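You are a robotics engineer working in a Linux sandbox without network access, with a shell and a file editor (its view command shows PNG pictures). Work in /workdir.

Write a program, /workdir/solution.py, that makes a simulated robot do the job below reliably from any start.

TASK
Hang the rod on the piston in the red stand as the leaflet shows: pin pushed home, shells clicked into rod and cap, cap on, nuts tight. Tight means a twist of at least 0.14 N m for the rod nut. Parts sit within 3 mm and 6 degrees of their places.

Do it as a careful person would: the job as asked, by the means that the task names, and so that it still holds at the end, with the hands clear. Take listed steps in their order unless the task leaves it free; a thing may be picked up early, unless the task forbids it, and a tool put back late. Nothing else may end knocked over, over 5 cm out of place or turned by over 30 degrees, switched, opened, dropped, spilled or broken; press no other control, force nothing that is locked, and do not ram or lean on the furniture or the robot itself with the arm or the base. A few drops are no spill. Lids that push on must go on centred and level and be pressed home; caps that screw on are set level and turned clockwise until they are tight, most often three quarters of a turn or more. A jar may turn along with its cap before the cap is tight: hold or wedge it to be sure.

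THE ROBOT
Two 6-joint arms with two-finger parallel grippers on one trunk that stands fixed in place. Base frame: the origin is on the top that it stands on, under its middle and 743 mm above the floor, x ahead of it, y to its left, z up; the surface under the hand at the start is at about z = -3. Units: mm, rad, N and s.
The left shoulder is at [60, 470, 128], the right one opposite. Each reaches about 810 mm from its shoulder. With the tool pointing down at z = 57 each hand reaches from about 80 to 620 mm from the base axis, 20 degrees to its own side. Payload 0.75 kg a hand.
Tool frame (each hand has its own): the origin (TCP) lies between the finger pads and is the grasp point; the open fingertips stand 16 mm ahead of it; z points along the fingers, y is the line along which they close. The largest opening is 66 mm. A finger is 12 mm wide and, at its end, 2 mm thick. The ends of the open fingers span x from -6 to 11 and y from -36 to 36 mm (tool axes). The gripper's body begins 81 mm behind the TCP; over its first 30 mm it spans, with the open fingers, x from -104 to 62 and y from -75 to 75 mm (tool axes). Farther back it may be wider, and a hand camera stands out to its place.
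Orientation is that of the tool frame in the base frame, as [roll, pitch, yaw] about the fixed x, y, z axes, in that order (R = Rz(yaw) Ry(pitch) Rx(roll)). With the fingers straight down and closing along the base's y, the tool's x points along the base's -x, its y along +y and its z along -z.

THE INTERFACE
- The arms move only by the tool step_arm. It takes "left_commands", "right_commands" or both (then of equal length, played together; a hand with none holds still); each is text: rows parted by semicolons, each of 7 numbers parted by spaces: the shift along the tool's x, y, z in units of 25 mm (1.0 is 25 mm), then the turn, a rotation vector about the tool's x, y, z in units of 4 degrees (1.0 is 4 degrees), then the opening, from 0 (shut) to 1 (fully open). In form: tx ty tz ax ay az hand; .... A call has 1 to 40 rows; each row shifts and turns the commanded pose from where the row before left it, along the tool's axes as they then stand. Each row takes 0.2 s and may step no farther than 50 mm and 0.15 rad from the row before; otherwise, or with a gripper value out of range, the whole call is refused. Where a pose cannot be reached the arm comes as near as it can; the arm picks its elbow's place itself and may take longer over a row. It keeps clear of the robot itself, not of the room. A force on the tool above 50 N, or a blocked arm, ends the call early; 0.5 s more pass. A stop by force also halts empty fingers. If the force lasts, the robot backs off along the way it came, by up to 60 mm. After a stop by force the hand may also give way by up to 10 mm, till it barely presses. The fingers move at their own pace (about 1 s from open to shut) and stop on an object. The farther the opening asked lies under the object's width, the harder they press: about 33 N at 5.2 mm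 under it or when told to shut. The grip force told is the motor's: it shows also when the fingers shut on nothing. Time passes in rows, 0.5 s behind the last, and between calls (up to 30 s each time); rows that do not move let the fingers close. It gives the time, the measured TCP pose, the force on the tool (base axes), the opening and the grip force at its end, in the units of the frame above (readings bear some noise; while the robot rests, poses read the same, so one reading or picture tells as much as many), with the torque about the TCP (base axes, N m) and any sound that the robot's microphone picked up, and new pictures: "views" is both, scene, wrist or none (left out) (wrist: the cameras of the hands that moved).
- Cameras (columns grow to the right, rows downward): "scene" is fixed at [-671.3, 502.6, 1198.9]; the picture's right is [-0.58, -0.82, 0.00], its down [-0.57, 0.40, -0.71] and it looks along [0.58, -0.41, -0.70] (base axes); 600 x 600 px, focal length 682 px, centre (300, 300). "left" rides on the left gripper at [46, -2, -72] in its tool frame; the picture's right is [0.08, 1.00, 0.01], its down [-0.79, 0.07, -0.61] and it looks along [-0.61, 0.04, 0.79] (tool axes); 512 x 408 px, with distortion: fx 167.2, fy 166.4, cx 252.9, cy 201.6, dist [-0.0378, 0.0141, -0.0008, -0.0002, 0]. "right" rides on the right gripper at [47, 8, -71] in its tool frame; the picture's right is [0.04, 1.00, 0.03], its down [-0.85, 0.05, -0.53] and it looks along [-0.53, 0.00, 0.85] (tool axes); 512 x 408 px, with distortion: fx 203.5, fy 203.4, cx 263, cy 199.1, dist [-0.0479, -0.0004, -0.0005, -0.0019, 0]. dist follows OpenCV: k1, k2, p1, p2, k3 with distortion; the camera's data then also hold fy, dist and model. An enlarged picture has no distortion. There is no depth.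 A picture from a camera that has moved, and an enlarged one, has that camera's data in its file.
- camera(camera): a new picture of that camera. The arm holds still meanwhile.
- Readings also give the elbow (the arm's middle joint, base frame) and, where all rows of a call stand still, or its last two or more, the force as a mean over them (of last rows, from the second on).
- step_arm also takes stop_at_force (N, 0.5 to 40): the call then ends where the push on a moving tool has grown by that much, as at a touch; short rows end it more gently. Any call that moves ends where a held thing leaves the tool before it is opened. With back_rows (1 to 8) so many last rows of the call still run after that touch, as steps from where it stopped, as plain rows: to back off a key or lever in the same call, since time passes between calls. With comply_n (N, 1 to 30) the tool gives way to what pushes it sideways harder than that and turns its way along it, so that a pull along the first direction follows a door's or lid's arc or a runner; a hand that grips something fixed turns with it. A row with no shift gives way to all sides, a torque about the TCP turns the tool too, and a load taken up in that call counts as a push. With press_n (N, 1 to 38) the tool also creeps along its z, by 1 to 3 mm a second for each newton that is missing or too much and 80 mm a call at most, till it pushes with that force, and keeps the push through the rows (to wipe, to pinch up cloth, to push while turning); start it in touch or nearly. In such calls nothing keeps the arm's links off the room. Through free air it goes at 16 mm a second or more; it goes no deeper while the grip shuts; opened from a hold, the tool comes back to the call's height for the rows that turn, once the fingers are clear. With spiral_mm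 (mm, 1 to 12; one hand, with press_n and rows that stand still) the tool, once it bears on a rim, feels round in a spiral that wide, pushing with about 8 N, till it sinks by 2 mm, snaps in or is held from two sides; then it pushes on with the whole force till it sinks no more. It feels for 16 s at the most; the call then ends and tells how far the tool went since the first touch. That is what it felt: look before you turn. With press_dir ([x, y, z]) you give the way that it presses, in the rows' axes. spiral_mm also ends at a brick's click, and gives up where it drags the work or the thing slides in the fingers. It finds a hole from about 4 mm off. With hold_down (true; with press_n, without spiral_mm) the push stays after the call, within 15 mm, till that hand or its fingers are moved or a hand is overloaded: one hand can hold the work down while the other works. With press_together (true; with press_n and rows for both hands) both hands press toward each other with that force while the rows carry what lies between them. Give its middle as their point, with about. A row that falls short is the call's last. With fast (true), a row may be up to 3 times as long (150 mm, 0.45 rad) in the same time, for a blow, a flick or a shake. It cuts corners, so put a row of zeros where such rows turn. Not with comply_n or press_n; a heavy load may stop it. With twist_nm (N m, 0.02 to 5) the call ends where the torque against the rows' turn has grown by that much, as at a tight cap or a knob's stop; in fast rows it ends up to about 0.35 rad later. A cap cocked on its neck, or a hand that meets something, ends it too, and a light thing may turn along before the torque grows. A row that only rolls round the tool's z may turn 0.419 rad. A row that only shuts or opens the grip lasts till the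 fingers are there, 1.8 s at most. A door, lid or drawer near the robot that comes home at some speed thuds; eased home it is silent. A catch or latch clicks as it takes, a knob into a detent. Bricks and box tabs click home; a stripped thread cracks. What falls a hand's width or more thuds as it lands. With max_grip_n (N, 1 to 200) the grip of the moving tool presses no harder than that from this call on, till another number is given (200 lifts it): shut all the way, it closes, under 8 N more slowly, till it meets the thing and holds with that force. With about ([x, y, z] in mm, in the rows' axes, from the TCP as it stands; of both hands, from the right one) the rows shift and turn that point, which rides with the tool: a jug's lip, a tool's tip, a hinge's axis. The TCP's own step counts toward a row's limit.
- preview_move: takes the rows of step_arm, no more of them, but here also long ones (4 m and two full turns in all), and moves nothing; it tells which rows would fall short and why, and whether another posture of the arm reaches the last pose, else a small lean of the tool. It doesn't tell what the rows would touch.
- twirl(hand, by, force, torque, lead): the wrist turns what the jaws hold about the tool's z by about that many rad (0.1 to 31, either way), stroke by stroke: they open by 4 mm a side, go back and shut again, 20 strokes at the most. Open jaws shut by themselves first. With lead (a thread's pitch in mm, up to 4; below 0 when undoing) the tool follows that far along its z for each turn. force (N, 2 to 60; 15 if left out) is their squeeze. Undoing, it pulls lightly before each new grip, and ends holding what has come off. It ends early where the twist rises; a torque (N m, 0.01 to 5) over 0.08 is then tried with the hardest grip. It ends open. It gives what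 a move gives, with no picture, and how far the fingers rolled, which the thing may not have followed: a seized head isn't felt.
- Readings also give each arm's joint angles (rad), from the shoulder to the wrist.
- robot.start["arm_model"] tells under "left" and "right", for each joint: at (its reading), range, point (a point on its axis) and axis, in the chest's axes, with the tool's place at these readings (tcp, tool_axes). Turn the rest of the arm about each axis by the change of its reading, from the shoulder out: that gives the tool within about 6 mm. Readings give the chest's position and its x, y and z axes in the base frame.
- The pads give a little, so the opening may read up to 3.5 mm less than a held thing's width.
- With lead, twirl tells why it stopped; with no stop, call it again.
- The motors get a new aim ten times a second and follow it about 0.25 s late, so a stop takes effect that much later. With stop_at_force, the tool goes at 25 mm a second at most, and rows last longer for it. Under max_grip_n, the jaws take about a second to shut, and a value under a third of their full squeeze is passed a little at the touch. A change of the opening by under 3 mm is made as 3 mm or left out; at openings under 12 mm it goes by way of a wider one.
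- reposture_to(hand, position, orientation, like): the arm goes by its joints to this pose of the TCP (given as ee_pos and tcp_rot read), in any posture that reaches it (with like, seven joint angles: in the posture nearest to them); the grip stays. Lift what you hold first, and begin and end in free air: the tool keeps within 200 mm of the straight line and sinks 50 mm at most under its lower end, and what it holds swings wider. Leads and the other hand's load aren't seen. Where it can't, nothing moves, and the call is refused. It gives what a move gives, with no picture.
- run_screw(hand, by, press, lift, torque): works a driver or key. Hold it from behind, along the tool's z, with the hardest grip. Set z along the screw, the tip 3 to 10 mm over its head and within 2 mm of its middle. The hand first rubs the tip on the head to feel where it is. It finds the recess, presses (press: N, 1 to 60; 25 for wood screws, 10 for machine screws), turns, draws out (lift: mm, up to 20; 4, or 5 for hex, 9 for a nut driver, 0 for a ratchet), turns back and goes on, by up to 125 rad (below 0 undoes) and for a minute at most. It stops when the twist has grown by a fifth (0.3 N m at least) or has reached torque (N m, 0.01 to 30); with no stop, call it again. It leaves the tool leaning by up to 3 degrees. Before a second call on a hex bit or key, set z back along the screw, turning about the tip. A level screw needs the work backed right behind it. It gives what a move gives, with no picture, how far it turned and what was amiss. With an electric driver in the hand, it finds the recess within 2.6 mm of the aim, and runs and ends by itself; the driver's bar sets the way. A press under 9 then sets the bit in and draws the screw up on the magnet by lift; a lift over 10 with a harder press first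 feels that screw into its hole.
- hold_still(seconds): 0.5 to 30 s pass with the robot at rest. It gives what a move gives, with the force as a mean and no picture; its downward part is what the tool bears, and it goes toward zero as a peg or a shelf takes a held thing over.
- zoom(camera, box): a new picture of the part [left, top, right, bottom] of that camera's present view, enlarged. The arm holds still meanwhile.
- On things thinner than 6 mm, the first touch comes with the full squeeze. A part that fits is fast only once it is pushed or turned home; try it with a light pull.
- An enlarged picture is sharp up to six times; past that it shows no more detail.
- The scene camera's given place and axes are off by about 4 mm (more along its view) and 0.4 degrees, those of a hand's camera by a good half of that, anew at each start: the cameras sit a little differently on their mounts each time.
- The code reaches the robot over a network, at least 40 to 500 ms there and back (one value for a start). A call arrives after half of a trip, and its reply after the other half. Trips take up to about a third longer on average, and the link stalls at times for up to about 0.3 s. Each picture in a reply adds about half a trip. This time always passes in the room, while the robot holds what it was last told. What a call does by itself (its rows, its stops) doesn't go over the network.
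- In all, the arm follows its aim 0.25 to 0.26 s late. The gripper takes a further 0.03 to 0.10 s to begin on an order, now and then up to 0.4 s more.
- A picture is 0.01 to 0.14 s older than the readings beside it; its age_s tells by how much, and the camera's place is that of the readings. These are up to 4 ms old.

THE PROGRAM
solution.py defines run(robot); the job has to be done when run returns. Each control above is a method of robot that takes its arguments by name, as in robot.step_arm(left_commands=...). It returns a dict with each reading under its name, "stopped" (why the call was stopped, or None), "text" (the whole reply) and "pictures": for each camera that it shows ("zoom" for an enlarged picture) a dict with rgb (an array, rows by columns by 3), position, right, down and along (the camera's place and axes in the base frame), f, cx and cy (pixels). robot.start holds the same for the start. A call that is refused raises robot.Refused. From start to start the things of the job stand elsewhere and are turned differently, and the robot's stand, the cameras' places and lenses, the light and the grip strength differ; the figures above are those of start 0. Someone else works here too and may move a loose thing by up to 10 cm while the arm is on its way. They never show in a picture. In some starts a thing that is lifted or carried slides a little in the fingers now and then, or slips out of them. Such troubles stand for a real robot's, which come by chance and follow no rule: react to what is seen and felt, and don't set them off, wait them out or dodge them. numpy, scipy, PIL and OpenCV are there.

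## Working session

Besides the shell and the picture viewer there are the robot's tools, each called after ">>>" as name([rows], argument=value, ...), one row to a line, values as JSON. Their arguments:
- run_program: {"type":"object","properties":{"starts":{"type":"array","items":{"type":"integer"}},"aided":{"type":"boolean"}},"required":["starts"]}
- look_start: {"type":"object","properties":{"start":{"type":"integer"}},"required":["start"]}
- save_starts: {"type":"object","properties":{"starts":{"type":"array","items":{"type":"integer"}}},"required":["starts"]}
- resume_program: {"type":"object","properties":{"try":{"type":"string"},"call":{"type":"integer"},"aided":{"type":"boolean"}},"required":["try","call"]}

Start 0 reads:
t: 0.0
left_ee_pos: [394.4, 468.5, 202.0]
left_tcp_rot: [3.14, -0.019, -3.141]
left_wrist_force: [-0.3, 0.3, 0.1]
left_wrist_torque: [-0.01, 0.0, 0.01]
left_width: 66.0
left_finger_force: 0.1
left_joint angles: [0.007, -0.065, 0.0, 1.735, -0.002, 1.492, 0.005]
left_elbow: [100.0, 470.1, 431.1]
right_ee_pos: [356.4, -436.4, 322.6]
right_tcp_rot: [-3.138, -0.017, -3.14]
right_wrist_force: [0.3, 0.3, 0.2]
right_wrist_torque: [-0.02, 0.0, -0.01]
right_width: 66.0
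right_finger_force: 0.0
right_joint angles: [0.113, -0.147, 0.0, 1.417, -0.002, 1.89, 0.112]
right_elbow: [75.1, -467.9, 434.1]
chest position: [0.0, 0.0, 127.9]
chest axes: [[1.0, 0.0003, 0.0], [-0.0003, 1.0, 0.0], [0.0, 0.0, 1.0]]
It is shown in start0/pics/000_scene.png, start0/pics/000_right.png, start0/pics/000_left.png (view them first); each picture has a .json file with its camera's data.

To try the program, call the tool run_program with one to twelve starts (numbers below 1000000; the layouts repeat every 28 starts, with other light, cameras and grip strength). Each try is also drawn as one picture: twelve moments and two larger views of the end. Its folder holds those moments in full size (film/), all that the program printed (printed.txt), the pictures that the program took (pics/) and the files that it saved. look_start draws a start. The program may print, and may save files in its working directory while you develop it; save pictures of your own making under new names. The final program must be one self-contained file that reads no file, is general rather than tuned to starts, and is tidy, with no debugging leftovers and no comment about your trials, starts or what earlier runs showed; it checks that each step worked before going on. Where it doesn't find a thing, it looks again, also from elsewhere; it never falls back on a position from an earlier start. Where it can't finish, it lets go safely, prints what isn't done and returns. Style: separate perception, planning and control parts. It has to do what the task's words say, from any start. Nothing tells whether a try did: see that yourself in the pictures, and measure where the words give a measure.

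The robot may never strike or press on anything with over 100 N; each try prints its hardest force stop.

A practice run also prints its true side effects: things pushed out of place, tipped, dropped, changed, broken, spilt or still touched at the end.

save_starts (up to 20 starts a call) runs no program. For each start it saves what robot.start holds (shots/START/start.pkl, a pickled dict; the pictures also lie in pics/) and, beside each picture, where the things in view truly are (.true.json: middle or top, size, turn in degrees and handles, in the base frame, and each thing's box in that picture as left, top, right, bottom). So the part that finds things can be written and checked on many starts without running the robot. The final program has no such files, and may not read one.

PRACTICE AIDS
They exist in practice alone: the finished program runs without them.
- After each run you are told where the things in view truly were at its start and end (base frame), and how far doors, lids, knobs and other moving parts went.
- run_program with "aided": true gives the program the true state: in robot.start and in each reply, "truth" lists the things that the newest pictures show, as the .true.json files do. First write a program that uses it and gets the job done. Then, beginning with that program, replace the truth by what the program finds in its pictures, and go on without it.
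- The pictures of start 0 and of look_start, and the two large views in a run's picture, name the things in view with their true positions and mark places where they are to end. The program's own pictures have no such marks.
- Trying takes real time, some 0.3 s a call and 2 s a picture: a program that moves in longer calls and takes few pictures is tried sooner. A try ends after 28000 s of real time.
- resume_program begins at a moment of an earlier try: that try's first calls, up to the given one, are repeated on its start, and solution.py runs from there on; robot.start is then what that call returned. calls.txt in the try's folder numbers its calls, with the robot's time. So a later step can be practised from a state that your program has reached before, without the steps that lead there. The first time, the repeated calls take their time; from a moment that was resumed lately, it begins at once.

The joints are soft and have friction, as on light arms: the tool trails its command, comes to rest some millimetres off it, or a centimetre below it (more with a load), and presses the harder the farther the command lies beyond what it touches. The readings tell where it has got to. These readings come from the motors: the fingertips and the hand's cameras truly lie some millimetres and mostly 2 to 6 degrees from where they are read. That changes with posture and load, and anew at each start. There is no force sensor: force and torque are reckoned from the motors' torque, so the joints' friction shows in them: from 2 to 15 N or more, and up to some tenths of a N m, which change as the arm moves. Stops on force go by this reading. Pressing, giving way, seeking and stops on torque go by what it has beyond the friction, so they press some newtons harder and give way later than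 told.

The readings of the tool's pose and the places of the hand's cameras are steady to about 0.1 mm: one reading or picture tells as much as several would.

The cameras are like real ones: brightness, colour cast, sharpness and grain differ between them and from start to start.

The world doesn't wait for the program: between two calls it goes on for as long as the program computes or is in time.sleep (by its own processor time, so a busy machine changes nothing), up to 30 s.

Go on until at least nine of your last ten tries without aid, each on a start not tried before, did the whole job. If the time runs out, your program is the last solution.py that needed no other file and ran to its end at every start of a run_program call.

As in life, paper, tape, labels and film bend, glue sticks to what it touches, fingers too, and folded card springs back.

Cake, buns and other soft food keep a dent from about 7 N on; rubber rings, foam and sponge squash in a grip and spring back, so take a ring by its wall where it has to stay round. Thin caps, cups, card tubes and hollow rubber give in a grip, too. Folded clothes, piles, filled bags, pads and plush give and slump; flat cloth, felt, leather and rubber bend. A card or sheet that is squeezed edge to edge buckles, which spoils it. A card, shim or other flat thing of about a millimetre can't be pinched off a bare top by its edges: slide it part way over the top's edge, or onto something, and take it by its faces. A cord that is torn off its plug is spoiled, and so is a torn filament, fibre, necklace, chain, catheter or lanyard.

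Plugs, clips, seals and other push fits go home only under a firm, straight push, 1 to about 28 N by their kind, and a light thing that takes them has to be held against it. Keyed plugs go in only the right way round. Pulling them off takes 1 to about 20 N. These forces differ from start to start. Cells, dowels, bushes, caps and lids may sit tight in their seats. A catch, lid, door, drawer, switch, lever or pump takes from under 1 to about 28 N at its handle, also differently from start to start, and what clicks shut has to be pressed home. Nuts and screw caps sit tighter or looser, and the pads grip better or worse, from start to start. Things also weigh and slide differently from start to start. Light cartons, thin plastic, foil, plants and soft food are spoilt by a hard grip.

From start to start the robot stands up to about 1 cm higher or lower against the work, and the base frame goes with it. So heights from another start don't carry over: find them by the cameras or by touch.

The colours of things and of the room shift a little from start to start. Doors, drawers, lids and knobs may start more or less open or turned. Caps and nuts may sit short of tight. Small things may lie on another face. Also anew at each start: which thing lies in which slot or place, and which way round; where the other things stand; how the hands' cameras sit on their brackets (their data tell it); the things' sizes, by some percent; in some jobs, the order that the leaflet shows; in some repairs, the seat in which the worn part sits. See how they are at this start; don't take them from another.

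```bash
cd /workdir; ls -laR . | head -50; for f in start0/pics/*.json; do echo $f; cat $f; echo; done; nproc; free -g; python3 -V
```

```text
.:
total 16
drwxr-xr-x  4 agent agent 4096 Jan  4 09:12 .
drwxr-xr-x 22 root  root  4096 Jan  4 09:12 ..
drwxr-xr-x  2 agent agent 4096 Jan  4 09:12 pics
drwxr-xr-x  3 agent agent 4096 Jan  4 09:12 start0

./pics:
total 8
drwxr-xr-x 2 agent agent 4096 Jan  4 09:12 .
drwxr-xr-x 4 agent agent 4096 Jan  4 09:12 ..

./start0:
total 12
drwxr-xr-x 3 agent agent 4096 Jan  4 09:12 .
drwxr-xr-x 4 agent agent 4096 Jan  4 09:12 ..
drwxr-xr-x 2 agent agent 4096 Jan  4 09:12 pics

./start0/pics:
total 1192
drwxr-xr-x 2 agent agent   4096 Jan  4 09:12 .
drwxr-xr-x 3 agent agent   4096 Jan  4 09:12 ..
-rw-r--r-- 1 agent agent    271 Jan  1  1970 000_left.json
-rw-r--r-- 1 agent agent 272791 Jan  1  1970 000_left.png
-rw-r--r-- 1 agent agent    274 Jan  1  1970 000_right.json
-rw-r--r-- 1 agent agent 268463 Jan  1  1970 000_right.png
-rw-r--r-- 1 agent agent    197 Jan  1  1970 000_scene.json
-rw-r--r-- 1 agent agent 653933 Jan  1  1970 000_scene.png
start0/pics/000_left.json
{"position": [349.6, 466.7, 274.5], "right": [-0.079, 0.9968, -0.0103], "down": [0.8, 0.0695, 0.596], "along": [0.5948, 0.0389, -0.8029], "f": 167.2, "cx": 252.9, "cy": 201.6, "fy": 166.4, "dist": [-0.0378, 0.0141, -0.0008, -0.0002, 0], "model": "radial", "age_s": 0.025}
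start0/pics/000_right.json
{"position": [309.6, -427.8, 394.8], "right": [-0.046, 0.9984, -0.0321], "down": [0.8572, 0.056, 0.512], "along": [0.513, -0.004, -0.8584], "f": 203.5, "cx": 263.0, "cy": 199.1, "fy": 203.4, "dist": [-0.0479, -0.0004, -0.0005, -0.0019, 0], "model": "radial", "age_s": 0.041}
start0/pics/000_scene.json
{"position": [-671.3, 502.6, 1198.9], "right": [-0.5753, -0.818, 0.0], "down": [-0.5747, 0.4042, -0.7116], "along": [0.5821, -0.4094, -0.7026], "f": 682.0, "cx": 300.0, "cy": 300.0, "age_s": 0.098}
2
               total        used        free      shared  buff/cache   available
Mem:               3           0           3           0           0           3
Swap:              0           0           0
Python 3.13.15
```

View /workdir/start0/pics/000_scene.png

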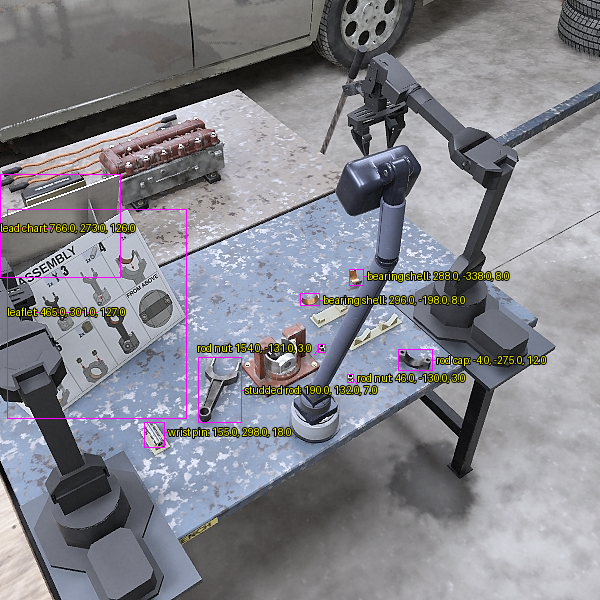

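View /workdir/start0/pics/000_right.png

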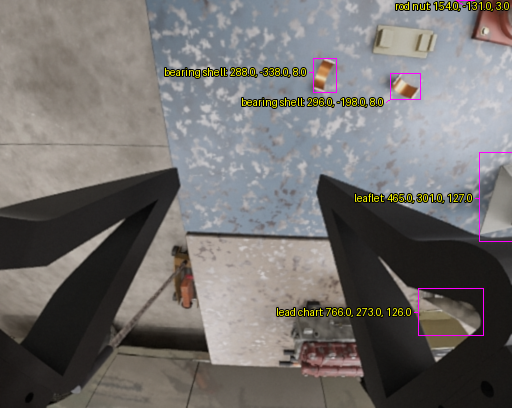

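View /workdir/start0/pics/000_left.png

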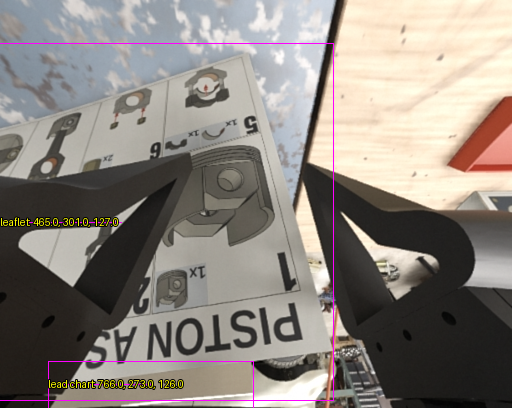

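>>> save_starts(starts=[0,1,2,3,4,5,6,7,8,9,10,11,12,13])

```text
shots/0: start.pkl, pics/000_scene.true.json, pics/000_right.true.json, pics/000_left.true.json
shots/1: start.pkl, pics/000_scene.true.json, pics/000_right.true.json, pics/000_left.true.json
shots/2: start.pkl, pics/000_scene.true.json, pics/000_right.true.json, pics/000_left.true.json
shots/3: start.pkl, pics/000_scene.true.json, pics/000_right.true.json, pics/000_left.true.json
shots/4: start.pkl, pics/000_scene.true.json, pics/000_right.true.json, pics/000_left.true.json
shots/5: start.pkl, pics/000_scene.true.json, pics/000_right.true.json, pics/000_left.true.json
start 6: the simulator could not run this start; take another
shots/7: start.pkl, pics/000_scene.true.json, pics/000_right.true.json, pics/000_left.true.json
shots/8: start.pkl, pics/000_scene.true.json, pics/000_right.true.json, pics/000_left.true.json
shots/9: start.pkl, pics/000_scene.true.json, pics/000_right.true.json, pics/000_left.true.json
shots/10: start.pkl, pics/000_scene.true.json, pics/000_right.true.json, pics/000_left.true.json
shots/11: start.pkl, pics/000_scene.true.json, pics/000_right.true.json, pics/000_left.true.json
shots/12: start.pkl, pics/000_scene.true.json, pics/000_right.true.json, pics/000_left.true.json
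shots/13: start.pkl, pics/000_scene.true.json, pics/000_right.true.json, pics/000_left.true.json
```

```bash
cd /workdir; ls shots/0 shots/0/pics; cat shots/0/pics/000_scene.true.json; echo; cat shots/1/pics/000_scene.true.json; python3 -c "
import pickle
d=pickle.load(open('shots/0/start.pkl','rb'))
for k,v in d.items():
    if k=='pictures':
        for c,p in v.items(): print(c,{a:(b if a!='rgb' else b.shape) for a,b in p.items()})
    else: print(k,':',v)
"; pip list 2>/dev/null
```

```text
shots/0:
pics
start.pkl

shots/0/pics:
000_left.json
000_left.png
000_left.true.json
000_right.json
000_right.png
000_right.true.json
000_scene.json
000_scene.png
000_scene.true.json
{"time_s": 0.0, "things": [{"name": "studded rod", "centre": [190.0, 132.0, 7.0], "size": [21.0, 74.0, 166.0], "yaw": 131.0, "tilt": 90, "foot_top_z": [-4.0, 18.0], "box": [198, 357, 241, 422]}, {"name": "wrist pin", "centre": [155.0, 298.0, 18.0], "size": [18.0, 18.0, 58.0], "yaw": -90.0, "tilt": 90, "foot_top_z": [9.0, 27.0], "box": [144, 422, 164, 447]}, {"name": "rod cap", "centre": [-4.0, -275.0, 12.0], "size": [21.0, 74.0, 30.0], "yaw": -58.0, "tilt": 0, "foot_top_z": [-3.0, 27.0], "box": [398, 349, 432, 370]}, {"name": "bearing shell", "centre": [296.0, -198.0, 8.0], "size": [18.0, 44.0, 22.0], "yaw": -27.0, "tilt": 0, "foot_top_z": [-3.0, 19.0], "box": [300, 293, 319, 305]}, {"name": "bearing shell", "centre": [288.0, -338.0, 8.0], "size": [18.0, 44.0, 22.0], "yaw": 75.0, "tilt": 0, "foot_top_z": [-3.0, 19.0], "box": [349, 269, 363, 285]}, {"name": "rod nut", "centre": [154.0, -131.0, 3.0], "size": [13.0, 15.0, 12.0], "yaw": 136.0, "tilt": 0, "foot_top_z": [-3.0, 8.0], "box": [318, 344, 325, 352]}, {"name": "rod nut", "centre": [46.0, -130.0, 3.0], "size": [13.0, 15.0, 12.0], "yaw": 110.0, "tilt":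 0, "foot_top_z": [-3.0, 8.0], "box": [347, 374, 353, 382]}, {"name": "leaflet", "centre": [465.0, 301.0, 127.0], "size": [412.0, 189.0, 260.0], "yaw": -75.0, "tilt": 0, "foot_top_z": [-3.0, 257.0], "box": [7, 209, 186, 418]}, {"name": "lead chart", "centre": [766.0, 273.0, 126.0], "size": [408.0, 187.0, 258.0], "yaw": 90.0, "tilt": 0, "foot_top_z": [-3.0, 254.0], "box": [0, 174, 120, 277]}]}
{"time_s": 0.0, "things": [{"name": "studded rod", "centre": [399.0, -150.0, 6.0], "size": [23.0, 79.0, 179.0], "yaw": -12.0, "tilt": 90, "foot_top_z": [-6.0, 18.0], "box": [200, 195, 303, 244]}, {"name": "wrist pin", "centre": [382.0, -251.0, 18.0], "size": [20.0, 20.0, 63.0], "yaw": 89.0, "tilt": 90, "foot_top_z": [8.0, 28.0], "box": [211, 171, 245, 193]}, {"name": "rod cap", "centre": [528.0, 372.0, 11.0], "size": [22.0, 79.0, 32.0], "yaw": 177.0, "tilt": 0, "foot_top_z": [-5.0, 27.0], "box": [353, 462, 401, 525]}, {"name": "bearing shell", "centre": [484.0, 234.0, 7.0], "size": [20.0, 48.0, 24.0], "yaw": 135.0, "tilt": 0, "foot_top_z": [-5.0, 19.0], "box": [331, 383, 350, 416]}, {"name": "bearing shell", "centre": [398.0, 317.0, 7.0], "size": [20.0, 48.0, 24.0], "yaw": 178.0, "tilt": 0, "foot_top_z": [-5.0, 19.0], "box": [409, 394, 441, 429]}, {"name": "rod nut", "centre": [529.0, 126.0, 1.0], "size": [14.0, 16.0, 13.0], "yaw": -134.0, "tilt": 0, "foot_top_z": [-5.0, 7.0], "box": [268, 360, 278, 373]}, {"name": "rod nut", "centre": [273.0, 130.0, 1.0], "size": [14.0, 16.0, 13.0], "yaw": 61.0, "tilt": 0, "foot_top_z": [-5.0, 7.0], "box": [400, 288, 411, 300]}, {"name": "leaflet", "centre": [176.0, -106.0, 125.0], "size": [412.0, 189.0, 260.0], "yaw": 90.0, "tilt": 0, "foot_top_z": [-5.0, 255.0], "box": [262, 4, 495, 283]}, {"name": "bare piston", "centre": [377.0, 69.0, 36.0], "size":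 [79.0, 79.0, 56.0], "yaw": -1.0, "tilt": 0, "foot_top_z": [7.0, 64.0], "box": [308, 254, 349, 311]}]}stopped : None
text : t: 0.0
left_ee_pos: [394.4, 468.5, 202.0]
left_tcp_rot: [3.14, -0.019, -3.141]
left_wrist_force: [-0.3, 0.3, 0.1]
left_wrist_torque: [-0.01, 0.0, 0.01]
left_width: 66.0
left_finger_force: 0.1
left_joint angles: [0.007, -0.065, 0.0, 1.735, -0.002, 1.492, 0.005]
left_elbow: [100.0, 470.1, 431.1]
right_ee_pos: [356.4, -436.4, 322.6]
right_tcp_rot: [-3.138, -0.017, -3.14]
right_wrist_force: [0.3, 0.3, 0.2]
right_wrist_torque: [-0.02, 0.0, -0.01]
right_width: 66.0
right_finger_force: 0.0
right_joint angles: [0.113, -0.147, 0.0, 1.417, -0.002, 1.89, 0.112]
right_elbow: [75.1, -467.9, 434.1]
chest position: [0.0, 0.0, 127.9]
chest axes: [[1.0, 0.0003, 0.0], [-0.0003, 1.0, 0.0], [0.0, 0.0, 1.0]]
t : 0.0
left_ee_pos : [394.4, 468.5, 202.0]
left_tcp_rot : [3.14, -0.019, -3.141]
left_wrist_force : [-0.3, 0.3, 0.1]
left_wrist_torque : [-0.01, 0.0, 0.01]
left_width : 66.0
left_finger_force : 0.1
left_joint angles : [0.007, -0.065, 0.0, 1.735, -0.002, 1.492, 0.005]
left_elbow : [100.0, 470.1, 431.1]
right_ee_pos : [356.4, -436.4, 322.6]
right_tcp_rot : [-3.138, -0.017, -3.14]
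right_wrist_force : [0.3, 0.3, 0.2]
right_wrist_torque : [-0.02, 0.0, -0.01]
right_width : 66.0
right_finger_force : 0.0
right_joint angles : [0.113, -0.147, 0.0, 1.417, -0.002, 1.89, 0.112]
right_elbow : [75.1, -467.9, 434.1]
chest position : [0.0, 0.0, 127.9]
chest axes : [[1.0, 0.0003, 0.0], [-0.0003, 1.0, 0.0], [0.0, 0.0, 1.0]]
scene {'position': array([-671.3,  502.6, 1198.9]), 'right': array([-0.5753, -0.818 ,  0.    ]), 'down': array([-0.5747,  0.4042, -0.7116]), 'along': array([ 0.5821, -0.4094, -0.7026]), 'f': 682.0, 'cx': 300.0, 'cy': 300.0, 'age_s': 0.098, 'rgb': (600, 600, 3)}
right {'position': array([ 309.6, -427.8,  394.8]), 'right': array([-0.046 ,  0.9984, -0.0321]), 'down': array([0.8572, 0.056 , 0.512 ]), 'along': array([ 0.513 , -0.004 , -0.8584]), 'f': 203.5, 'cx': 263.0, 'cy': 199.1, 'fy': 203.4, 'dist': array([-0.0479, -0.0004, -0.0005, -0.0019,  0.    ]), 'model': 'radial', 'age_s': 0.041, 'rgb': (408, 512, 3)}
left {'position': array([349.6, 466.7, 274.5]), 'right': array([-0.079 ,  0.9968, -0.0103]), 'down': array([0.8   , 0.0695, 0.596 ]), 'along': array([ 0.5948,  0.0389, -0.8029]), 'f': 167.2, 'cx': 252.9, 'cy': 201.6, 'fy': 166.4, 'dist': array([-0.0378,  0.0141, -0.0008, -0.0002,  0.    ]), 'model': 'radial', 'age_s': 0.025, 'rgb': (408, 512, 3)}
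arm_model : {'left': {'at': [0.00628, -0.06475, 0.00017, 1.73503, -0.00175, 1.49191, 0.00559], 'range': [[-3.05433, 3.05433], [-1.81514, 1.22173], [0.0, 0.0], [0.03491, 3.10669], [-3.05433, 3.05433], [-1.8326, 2.19911], [-3.05433, 3.05433]], 'point': [[60.0, 470.0, -48.0], [60.0, 470.0, 0.0], [60.0, 470.0, 0.0], [100.0, 469.7, 303.3], [299.0, 468.5, 283.4], [398.5, 467.9, 273.5], [396.4, 468.1, 168.8]], 'axis': [[0.0, 0.0, -1.0], [0.0063, 1.0, 0.0], [0.0, 0.0, 0.0], [0.0063, 1.0, 0.0], [-0.995, 0.0063, 0.0992], [0.0065, 1.0, 0.0018], [0.0205, -0.0019, 0.9998]], 'slides': [False, False, False, False, False, False, False], 'tcp': [394.5, 468.2, 73.8], 'tool_axes': [[-0.9998, 0.0, 0.0197], [0.0, 1.0, 0.0019], [-0.0197, 0.0019, -0.9998]]}, 'right': {'at': [0.11345, -0.14643, 0.0, 1.41633, -0.00105, 1.88967, 0.111], 'range': [[-3.05433, 3.05433], [-1.81514, 1.22173], [0.0, 0.0], [0.03491, 3.10669], [-3.05433, 3.05433], [-1.8326, 2.19911], [-3.05433, 3.05433]], 'point': [[60.0, -470.0, -48.0], [60.0, -470.0, 0.0], [60.0, -470.0, 0.0], [75.0, -468.3, 305.5], [264.8, -446.7, 364.8], [359.7, -435.9, 394.4], [357.8, -436.2, 289.7]], 'axis': [[0.0, 0.0, 1.0], [-0.1131, 0.9936, 0.0], [0.0, 0.0, 0.0], [-0.1131, 0.9936, 0.0], [0.9489, 0.108, 0.2964], [-0.1128, 0.9936, -0.001], [-0.0178, -0.0031, -0.9998]], 'slides': [False, False, False, False, False, False, False], 'tcp': [356.2, -436.5, 194.7], 'tool_axes': [[-0.9999, -0.0011, 0.017], [-0.0012, 1.0, -0.003], [-0.017, -0.0031, -0.9999]]}}
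```

>>> save_starts(starts=[14,15,16,17,18,19,20,21,22,23,24,25,26,27])

```text
shots/14: start.pkl, pics/000_scene.true.json, pics/000_right.true.json, pics/000_left.true.json
shots/15: start.pkl, pics/000_scene.true.json, pics/000_right.true.json, pics/000_left.true.json
shots/16: start.pkl, pics/000_scene.true.json, pics/000_right.true.json, pics/000_left.true.json
shots/17: start.pkl, pics/000_scene.true.json, pics/000_right.true.json, pics/000_left.true.json
shots/18: start.pkl, pics/000_scene.true.json, pics/000_right.true.json, pics/000_left.true.json
shots/19: start.pkl, pics/000_scene.true.json, pics/000_right.true.json, pics/000_left.true.json
shots/20: start.pkl, pics/000_scene.true.json, pics/000_right.true.json, pics/000_left.true.json
shots/21: start.pkl, pics/000_scene.true.json, pics/000_right.true.json, pics/000_left.true.json
shots/22: start.pkl, pics/000_scene.true.json, pics/000_right.true.json, pics/000_left.true.json
shots/23: start.pkl, pics/000_scene.true.json, pics/000_right.true.json, pics/000_left.true.json
shots/24: start.pkl, pics/000_scene.true.json, pics/000_right.true.json, pics/000_left.true.json
shots/25: start.pkl, pics/000_scene.true.json, pics/000_right.true.json, pics/000_left.true.json
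shots/26: start.pkl, pics/000_scene.true.json, pics/000_right.true.json, pics/000_left.true.json
shots/27: start.pkl, pics/000_scene.true.json, pics/000_right.true.json, pics/000_left.true.json
```

View /workdir/view/ov0.png

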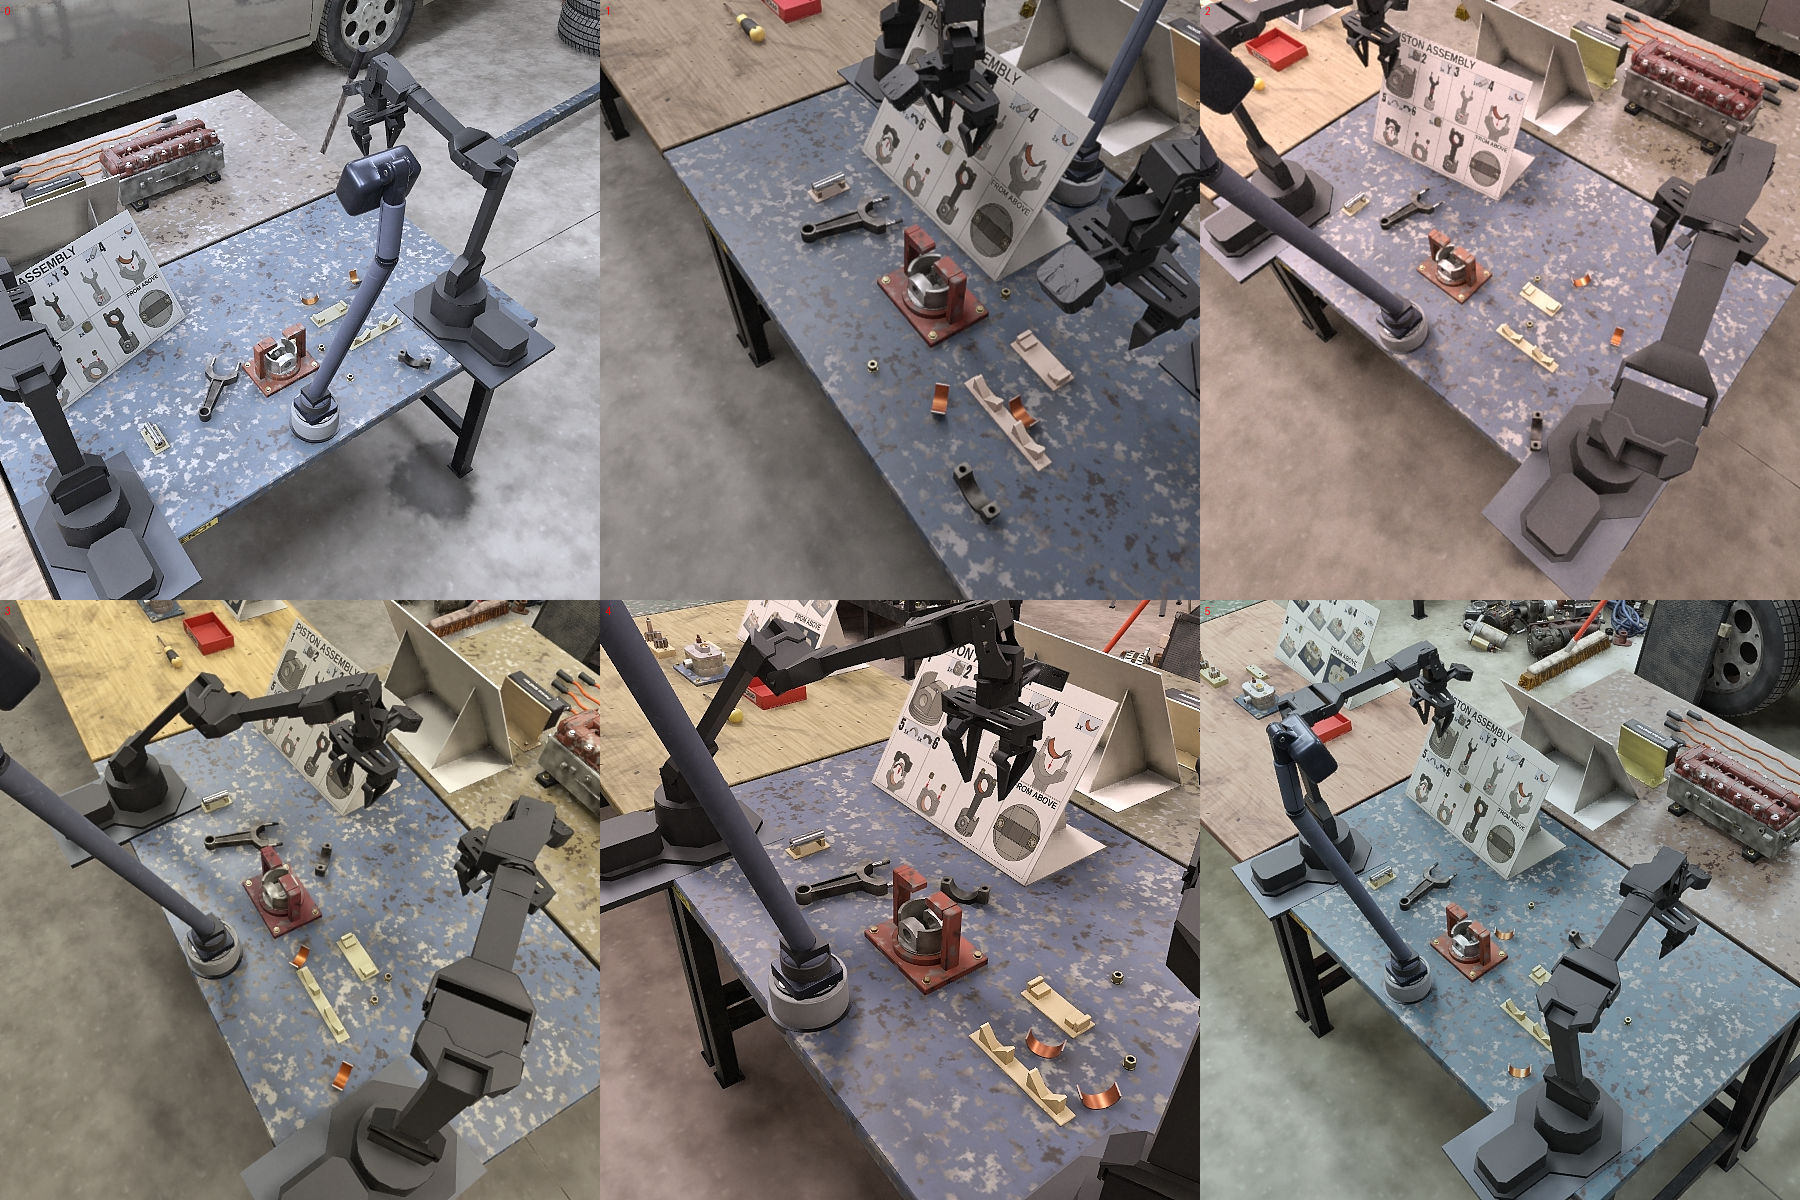

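View /workdir/view/ov1.png

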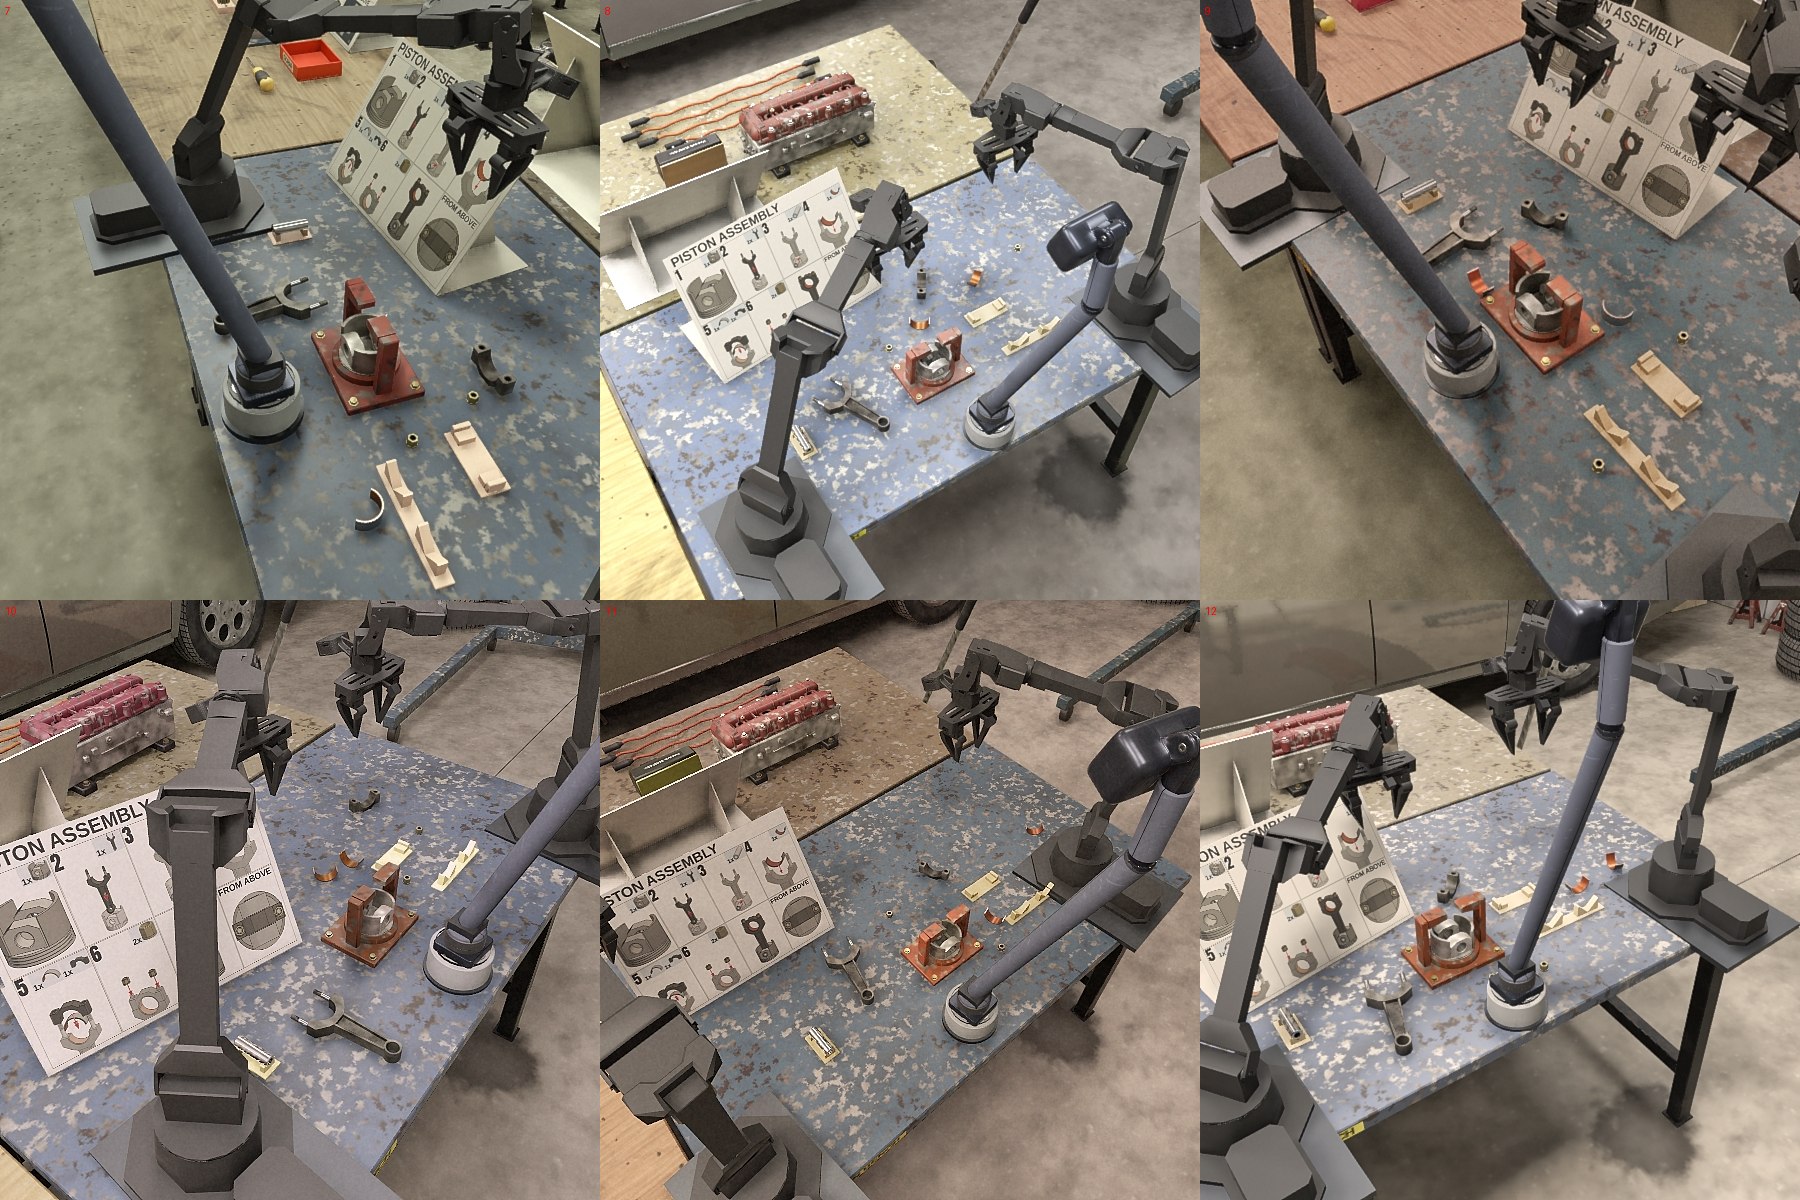

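```bash
cd /workdir; cat shots/4/pics/000_scene.true.json; cat > solution.py <<'E'
import numpy as np, pickle
from PIL import Image
def run(robot):
    print(robot.start.get('truth'))
    print([m for m in dir(robot) if not m.startswith('_')])
    boxes={'leaf':[260,40,520,300],'leafa':[270,130,400,260],'leafb':[370,90,500,220],'leafc':[360,160,490,290],'leafd':[290,50,420,180],
     'stand':[255,255,395,395],'stand2':[280,265,380,365],'rod':[190,225,300,335],'pin':[175,210,240,275],'cap':[330,255,400,325],'nest':[415,365,505,455],'vee':[365,415,485,535],'nut':[500,360,540,400],'shell':[470,465,530,525]}
    for k,b in boxes.items():
        r=robot.zoom(camera='scene',box=b)
        Image.fromarray(r['pictures']['zoom']['rgb']).save(f'z_{k}.png')
        print(k,r['pictures']['zoom']['rgb'].shape,{a:b for a,b in r['pictures']['zoom'].items() if a!='rgb'},r['t'] if 't' in r else None)
    print(r['text']); print(r.keys())
E
```

```text
{"time_s": 0.0, "things": [{"name": "studded rod", "centre": [174.0, 174.0, 10.0], "size": [22.0, 75.0, 169.0], "yaw": 167.0, "tilt": 90, "foot_top_z": [-1.0, 21.0], "box": [195, 258, 293, 305]}, {"name": "wrist pin", "centre": [183.0, 309.0, 21.0], "size": [19.0, 19.0, 59.0], "yaw": -92.0, "tilt": 90, "foot_top_z": [12.0, 31.0], "box": [189, 228, 225, 249]}, {"name": "rod cap", "centre": [302.0, 42.0, 15.0], "size": [21.0, 75.0, 31.0], "yaw": -147.0, "tilt": 0, "foot_top_z": [0.0, 30.0], "box": [340, 276, 391, 305]}, {"name": "bearing shell", "centre": [180.0, -243.0, 11.0], "size": [19.0, 45.0, 22.0], "yaw": 28.0, "tilt": 0, "foot_top_z": [0.0, 22.0], "box": [425, 428, 467, 459]}, {"name": "bearing shell", "centre": [172.0, -330.0, 11.0], "size": [19.0, 45.0, 22.0], "yaw": -123.0, "tilt": 0, "foot_top_z": [0.0, 22.0], "box": [476, 482,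 521, 510]}, {"name": "rod nut", "centre": [347.0, -216.0, 5.0], "size": [13.0, 15.0, 12.0], "yaw": 68.0, "tilt": 0, "foot_top_z": [0.0, 11.0], "box": [511, 371, 524, 385]}, {"name": "rod nut", "centre": [244.0, -318.0, 5.0], "size": [13.0, 15.0, 12.0], "yaw": 40.0, "tilt": 0, "foot_top_z": [0.0, 11.0], "box": [523, 455, 537, 471]}, {"name": "bare piston", "centre": [181.0, -12.0, 38.0], "size": [75.0, 75.0, 53.0], "yaw": 178.0, "tilt": 0, "foot_top_z": [11.0, 65.0], "box": [298, 297, 342, 356]}, {"name": "leaflet", "centre": [495.0, 219.0, 133.0], "size": [422.0, 194.0, 267.0], "yaw": -91.0, "tilt": 0, "foot_top_z": [0.0, 266.0], "box": [271, 44, 519, 287]}]}
```

>>> run_program(starts=[4], aided=true)

```text
start 4: the program ran to its end; ended at 13 s after 14 calls; force stops 0; side effects: none; picture: runs/003_start4/film.png
truly, at the start (base frame, mm): studded rod middle [174.0, 174.0, 10.0], turned 167.0 degrees; wrist pin middle [183.0, 309.0, 21.0], turned -92.0 degrees; rod cap middle [302.0, 42.0, 15.0], turned -147.0 degrees; bearing shell middle [180.0, -243.0, 11.0], turned 28.0 degrees; bearing shell middle [172.0, -330.0, 11.0], turned -123.0 degrees; rod nut middle [347.0, -216.0, 5.0], turned 68.0 degrees; rod nut middle [244.0, -318.0, 5.0], turned 40.0 degrees; bare piston middle [181.0, -12.0, 38.0], turned 178.0 degrees; leaflet middle [495.0, 219.0, 133.0], turned -91.0 degrees
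truly, at the end (base frame, mm): studded rod middle [174.0, 174.0, 10.0], turned 167.0 degrees; wrist pin middle [183.0, 309.0, 21.0], turned -92.0 degrees; rod cap middle [302.0, 42.0, 15.0], turned -147.0 degrees; bearing shell middle [180.0, -243.0, 11.0], turned 28.0 degrees; bearing shell middle [172.0, -330.0, 11.0], turned -123.0 degrees; rod nut middle [347.0, -216.0, 5.0], turned 68.0 degrees; rod nut middle [244.0, -318.0, 5.0], turned 40.0 degrees; bare piston middle [181.0, -12.0, 38.0], turned 178.0 degrees; leaflet middle [495.0, 219.0, 133.0], turned -91.0 degrees
75} None
stand (600, 600, 3) {'position': array([-300.9, -599.5,  672.8]), 'right': array([ 0.7995, -0.6007,  0.    ]), 'down': array([-0.3636, -0.4839, -0.796 ]), 'along': array([ 0.4782,  0.6364, -0.6053]), 'f': 3073.0, 'cx': 192.9, 'cy': 192.9, 'age_s': 0.094} None
stand2 (600, 600, 3) {'position': array([-300.9, -599.5,  672.8]), 'right': array([ 0.7995, -0.6007,  0.    ]), 'down': array([-0.3636, -0.4839, -0.796 ]), 'along': array([ 0.4782,  0.6364, -0.6053]), 'f': 4302.3, 'cx': 120.0, 'cy': 210.0, 'age_s': 0.083} None
rod (600, 600, 3) {'position': array([-300.9, -599.5,  672.8]), 'right': array([ 0.7995, -0.6007,  0.    ]), 'down': array([-0.3636, -0.4839, -0.796 ]), 'along': array([ 0.4782,  0.6364, -0.6053]), 'f': 3911.1, 'cx': 600.0, 'cy': 409.1, 'age_s': 0.075} None
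pin (600, 600, 3) {'position': array([-300.9, -599.5,  672.8]), 'right': array([ 0.7995, -0.6007,  0.    ]), 'down': array([-0.3636, -0.4839, -0.796 ]), 'along': array([ 0.4782,  0.6364, -0.6053]), 'f': 6618.9, 'cx': 1153.8, 'cy': 830.8, 'age_s': 0.078} None
cap (600, 600, 3) {'position': array([-300.9, -599.5,  672.8]), 'right': array([ 0.7995, -0.6007,  0.    ]), 'down': array([-0.3636, -0.4839, -0.796 ]), 'along': array([ 0.4782,  0.6364, -0.6053]), 'f': 6146.1, 'cx': -257.1, 'cy': 385.7, 'age_s': 0.08} None
nest (600, 600, 3) {'position': array([-300.9, -599.5,  672.8]), 'right': array([ 0.7995, -0.6007,  0.    ]), 'down': array([-0.3636, -0.4839, -0.796 ]), 'along': array([ 0.4782,  0.6364, -0.6053]), 'f': 4780.3, 'cx': -766.7, 'cy': -433.3, 'age_s': 0.072} None
vee (600, 600, 3) {'position': array([-300.9, -599.5,  672.8]), 'right': array([ 0.7995, -0.6007,  0.    ]), 'down': array([-0.3636, -0.4839, -0.796 ]), 'along': array([ 0.4782,  0.6364, -0.6053]), 'f': 3585.2, 'cx': -325.0, 'cy': -575.0, 'age_s': 0.098} None
nut (600, 600, 3) {'position': array([-300.9, -599.5,  672.8]), 'right': array([ 0.7995, -0.6007,  0.    ]), 'down': array([-0.3636, -0.4839, -0.796 ]), 'along': array([ 0.4782,  0.6364, -0.6053]), 'f': 10755.7, 'cx': -3000.0, 'cy': -900.0, 'age_s': 0.08} None
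shell (600, 600, 3) {'position': array([-300.9, -599.5,  672.8]), 'right': array([ 0.7995, -0.6007,  0.    ]), 'down': array([-0.3636, -0.4839, -0.796 ]), 'along': array([ 0.4782,  0.6364, -0.6053]), 'f': 7170.4, 'cx': -1700.0, 'cy': -1650.0, 'age_s': 0.092} None
10.00 times; it has an f, cx and cy of its own
dict_keys(['stopped', 'text', '10.00 times; it has an f, cx and cy of its own', 'truth', 'pictures'])
```

```bash
cd /workdir; ls runs runs/003_start4 runs/003_start4/*/ | head -80; head -c 2500 runs/003_start4/printed.txt; cat runs/003_start4/calls.txt | head -5; cat > dev/mont.py <<'E'
import sys
from PIL import Image,ImageDraw
def mont(files,out,cols=3,size=None,labels=None):
    ims=[Image.open(f).convert('RGB') if isinstance(f,str) else (f if isinstance(f,Image.Image) else Image.fromarray(f)) for f in files]
    if size: ims=[im.resize((size,int(size*im.height/im.width)),Image.LANCZOS) for im in ims]
    w=max(i.width for i in ims);h=max(i.height for i in ims)
    W=Image.new('RGB',(w*min(cols,len(ims)),h*((len(ims)+cols-1)//cols)))
    for i,im in enumerate(ims):
        W.paste(im,(w*(i%cols),h*(i//cols)))
        lab=labels[i] if labels else (files[i].split('/')[-1] if isinstance(files[i],str) else str(i))
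        ImageDraw.Draw(W).text((w*(i%cols)+3,h*(i//cols)+3),lab,fill=(255,255,0))
    W.save(out)
if __name__=='__main__':
    mont(sys.argv[4:],sys.argv[1],int(sys.argv[2]),int(sys.argv[3]) or None)
E
cd runs/003_start4; python3 ../../dev/mont.py ../../view/a.png 3 0 z_stand2.png z_rod.png z_pin.png z_cap.png z_nest.png z_vee.png;  python3 ../../dev/mont.py ../../view/b.png 3 0 z_leaf.png z_leafa.png z_leafb.png z_leafc.png z_nut.png z_shell.png
```

```text
runs:
003_start4

runs/003_start4:
calls.txt
film
film.png
pics
printed.txt
solution.py
z_cap.png
z_leaf.png
z_leafa.png
z_leafb.png
z_leafc.png
z_leafd.png
z_nest.png
z_nut.png
z_pin.png
z_rod.png
z_shell.png
z_stand.png
z_stand2.png
z_vee.png

runs/003_start4/film/:
00_0s.png
01_0s.png
02_5s.png
03_5s.png
04_5s.png
05_5s.png
06_11s.png
07_11s.png
08_11s.png
09_11s.png
10_13s.png
11_13s.png

runs/003_start4/pics/:
000_left.json
000_left.png
000_right.json
000_right.png
000_scene.json
000_scene.png
001_zoom.json
001_zoom.png
002_zoom.json
002_zoom.png
003_zoom.json
003_zoom.png
004_zoom.json
004_zoom.png
005_zoom.json
005_zoom.png
006_zoom.json
006_zoom.png
008_zoom.json
008_zoom.png
009_zoom.json
009_zoom.png
010_zoom.json
010_zoom.png
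011_zoom.json
011_zoom.png
012_zoom.json
012_zoom.png
013_zoom.json
013_zoom.png
015_zoom.json
015_zoom.png
016_zoom.json
016_zoom.png
[{'name': 'studded rod', 'centre': [174.0, 174.0, 10.0], 'size': [22.0, 75.0, 169.0], 'yaw': 167.0, 'tilt': 90, 'foot_top_z': [-1.0, 21.0]}, {'name': 'wrist pin', 'centre': [183.0, 309.0, 21.0], 'size': [19.0, 19.0, 59.0], 'yaw': -92.0, 'tilt': 90, 'foot_top_z': [12.0, 31.0]}, {'name': 'rod cap', 'centre': [302.0, 42.0, 15.0], 'size': [21.0, 75.0, 31.0], 'yaw': -147.0, 'tilt': 0, 'foot_top_z': [0.0, 30.0]}, {'name': 'bearing shell', 'centre': [180.0, -243.0, 11.0], 'size': [19.0, 45.0, 22.0], 'yaw': 28.0, 'tilt': 0, 'foot_top_z': [0.0, 22.0]}, {'name': 'bearing shell', 'centre': [172.0, -330.0, 11.0], 'size': [19.0, 45.0, 22.0], 'yaw': -123.0, 'tilt': 0, 'foot_top_z': [0.0, 22.0]}, {'name': 'rod nut', 'centre': [347.0, -216.0, 5.0], 'size': [13.0, 15.0, 12.0], 'yaw': 68.0, 'tilt': 0, 'foot_top_z': [0.0, 11.0]}, {'name': 'rod nut', 'centre': [244.0, -318.0, 5.0], 'size': [13.0, 15.0, 12.0], 'yaw': 40.0, 'tilt': 0, 'foot_top_z': [0.0, 11.0]}, {'name': 'bare piston', 'centre': [181.0, -12.0, 38.0], 'size': [75.0, 75.0, 53.0], 'yaw': 178.0, 'tilt': 0, 'foot_top_z': [11.0, 65.0]}, {'name': 'leaflet', 'centre': [495.0, 219.0, 133.0], 'size': [422.0, 194.0, 267.0], 'yaw': -91.0, 'tilt': 0, 'foot_top_z': [0.0, 266.0]}]
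['Refused', 'start']
leaf (600, 600, 3) {'position': array([-300.9, -599.5,  672.8]), 'right': array([ 0.7995, -0.6007,  0.    ]), 'down': array([-0.3636, -0.4839, -0.796 ]), 'along': array([ 0.4782,  0.6364, -0.6053]), 'f': 1654.7, 'cx': 92.3, 'cy': 600.0, 'age_s': 0.097} None
leafa (600, 600, 3) {'position': array([-300.9, -599.5,  672.8]), 'right': array([ 0.7995, -0.6007,  0.    ]), 'down': array([-0.3636, -0.4839, -0.796 ]), 'along': array([ 0.4782,  0.6364, -0.6053]), 'f': 3309.4, 'cx': 138.5, 'cy': 784.6, 'age_s': 0.079} None
leafb (600, 600, 3) {'position': array([-300.9, -599.5,  672.8]), 'right': array([ 0.7995, -0.6007,  0.    ]), 'down': array([-0.3636, -0.4839, -0.796 ]), 'along': array([ 0.4782,  0.6364, -0.6053]), 'f': 3309.4, 'cx': -323.1, 'cy': 969.2, 'age_s': 0.071} None
leafc (600, 600, 3) {'position': array([-300.9, -599.5,  672.8]), 'right': array([ 0.7995, -0.6007,  0.    ]), 'down': array([-0.3636, -0.4839, -0.796 ]), 'along': array([ 0.4782,  0.6364, -0.6053]), 'f': 3309.4, 'cx': -276.9, 'cy': 646.2, 'age_s': 0.087} None
leafd (600, 600, 3) {'position': array([-300.9, -599.5,  672.8]), 'right': array([ 0.7995, -0.6007,  0.    ]), 'down': array([-0.3636, -0.4839, -0.796 ]), 'along': array([ 0.4782,  0.6364, -0.6053]), 'f': 3301 0.3 s zoom
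2 1.2 s zoom
3 2.2 s zoom
4 3.2 s zoom
5 4.2 s zoom
```

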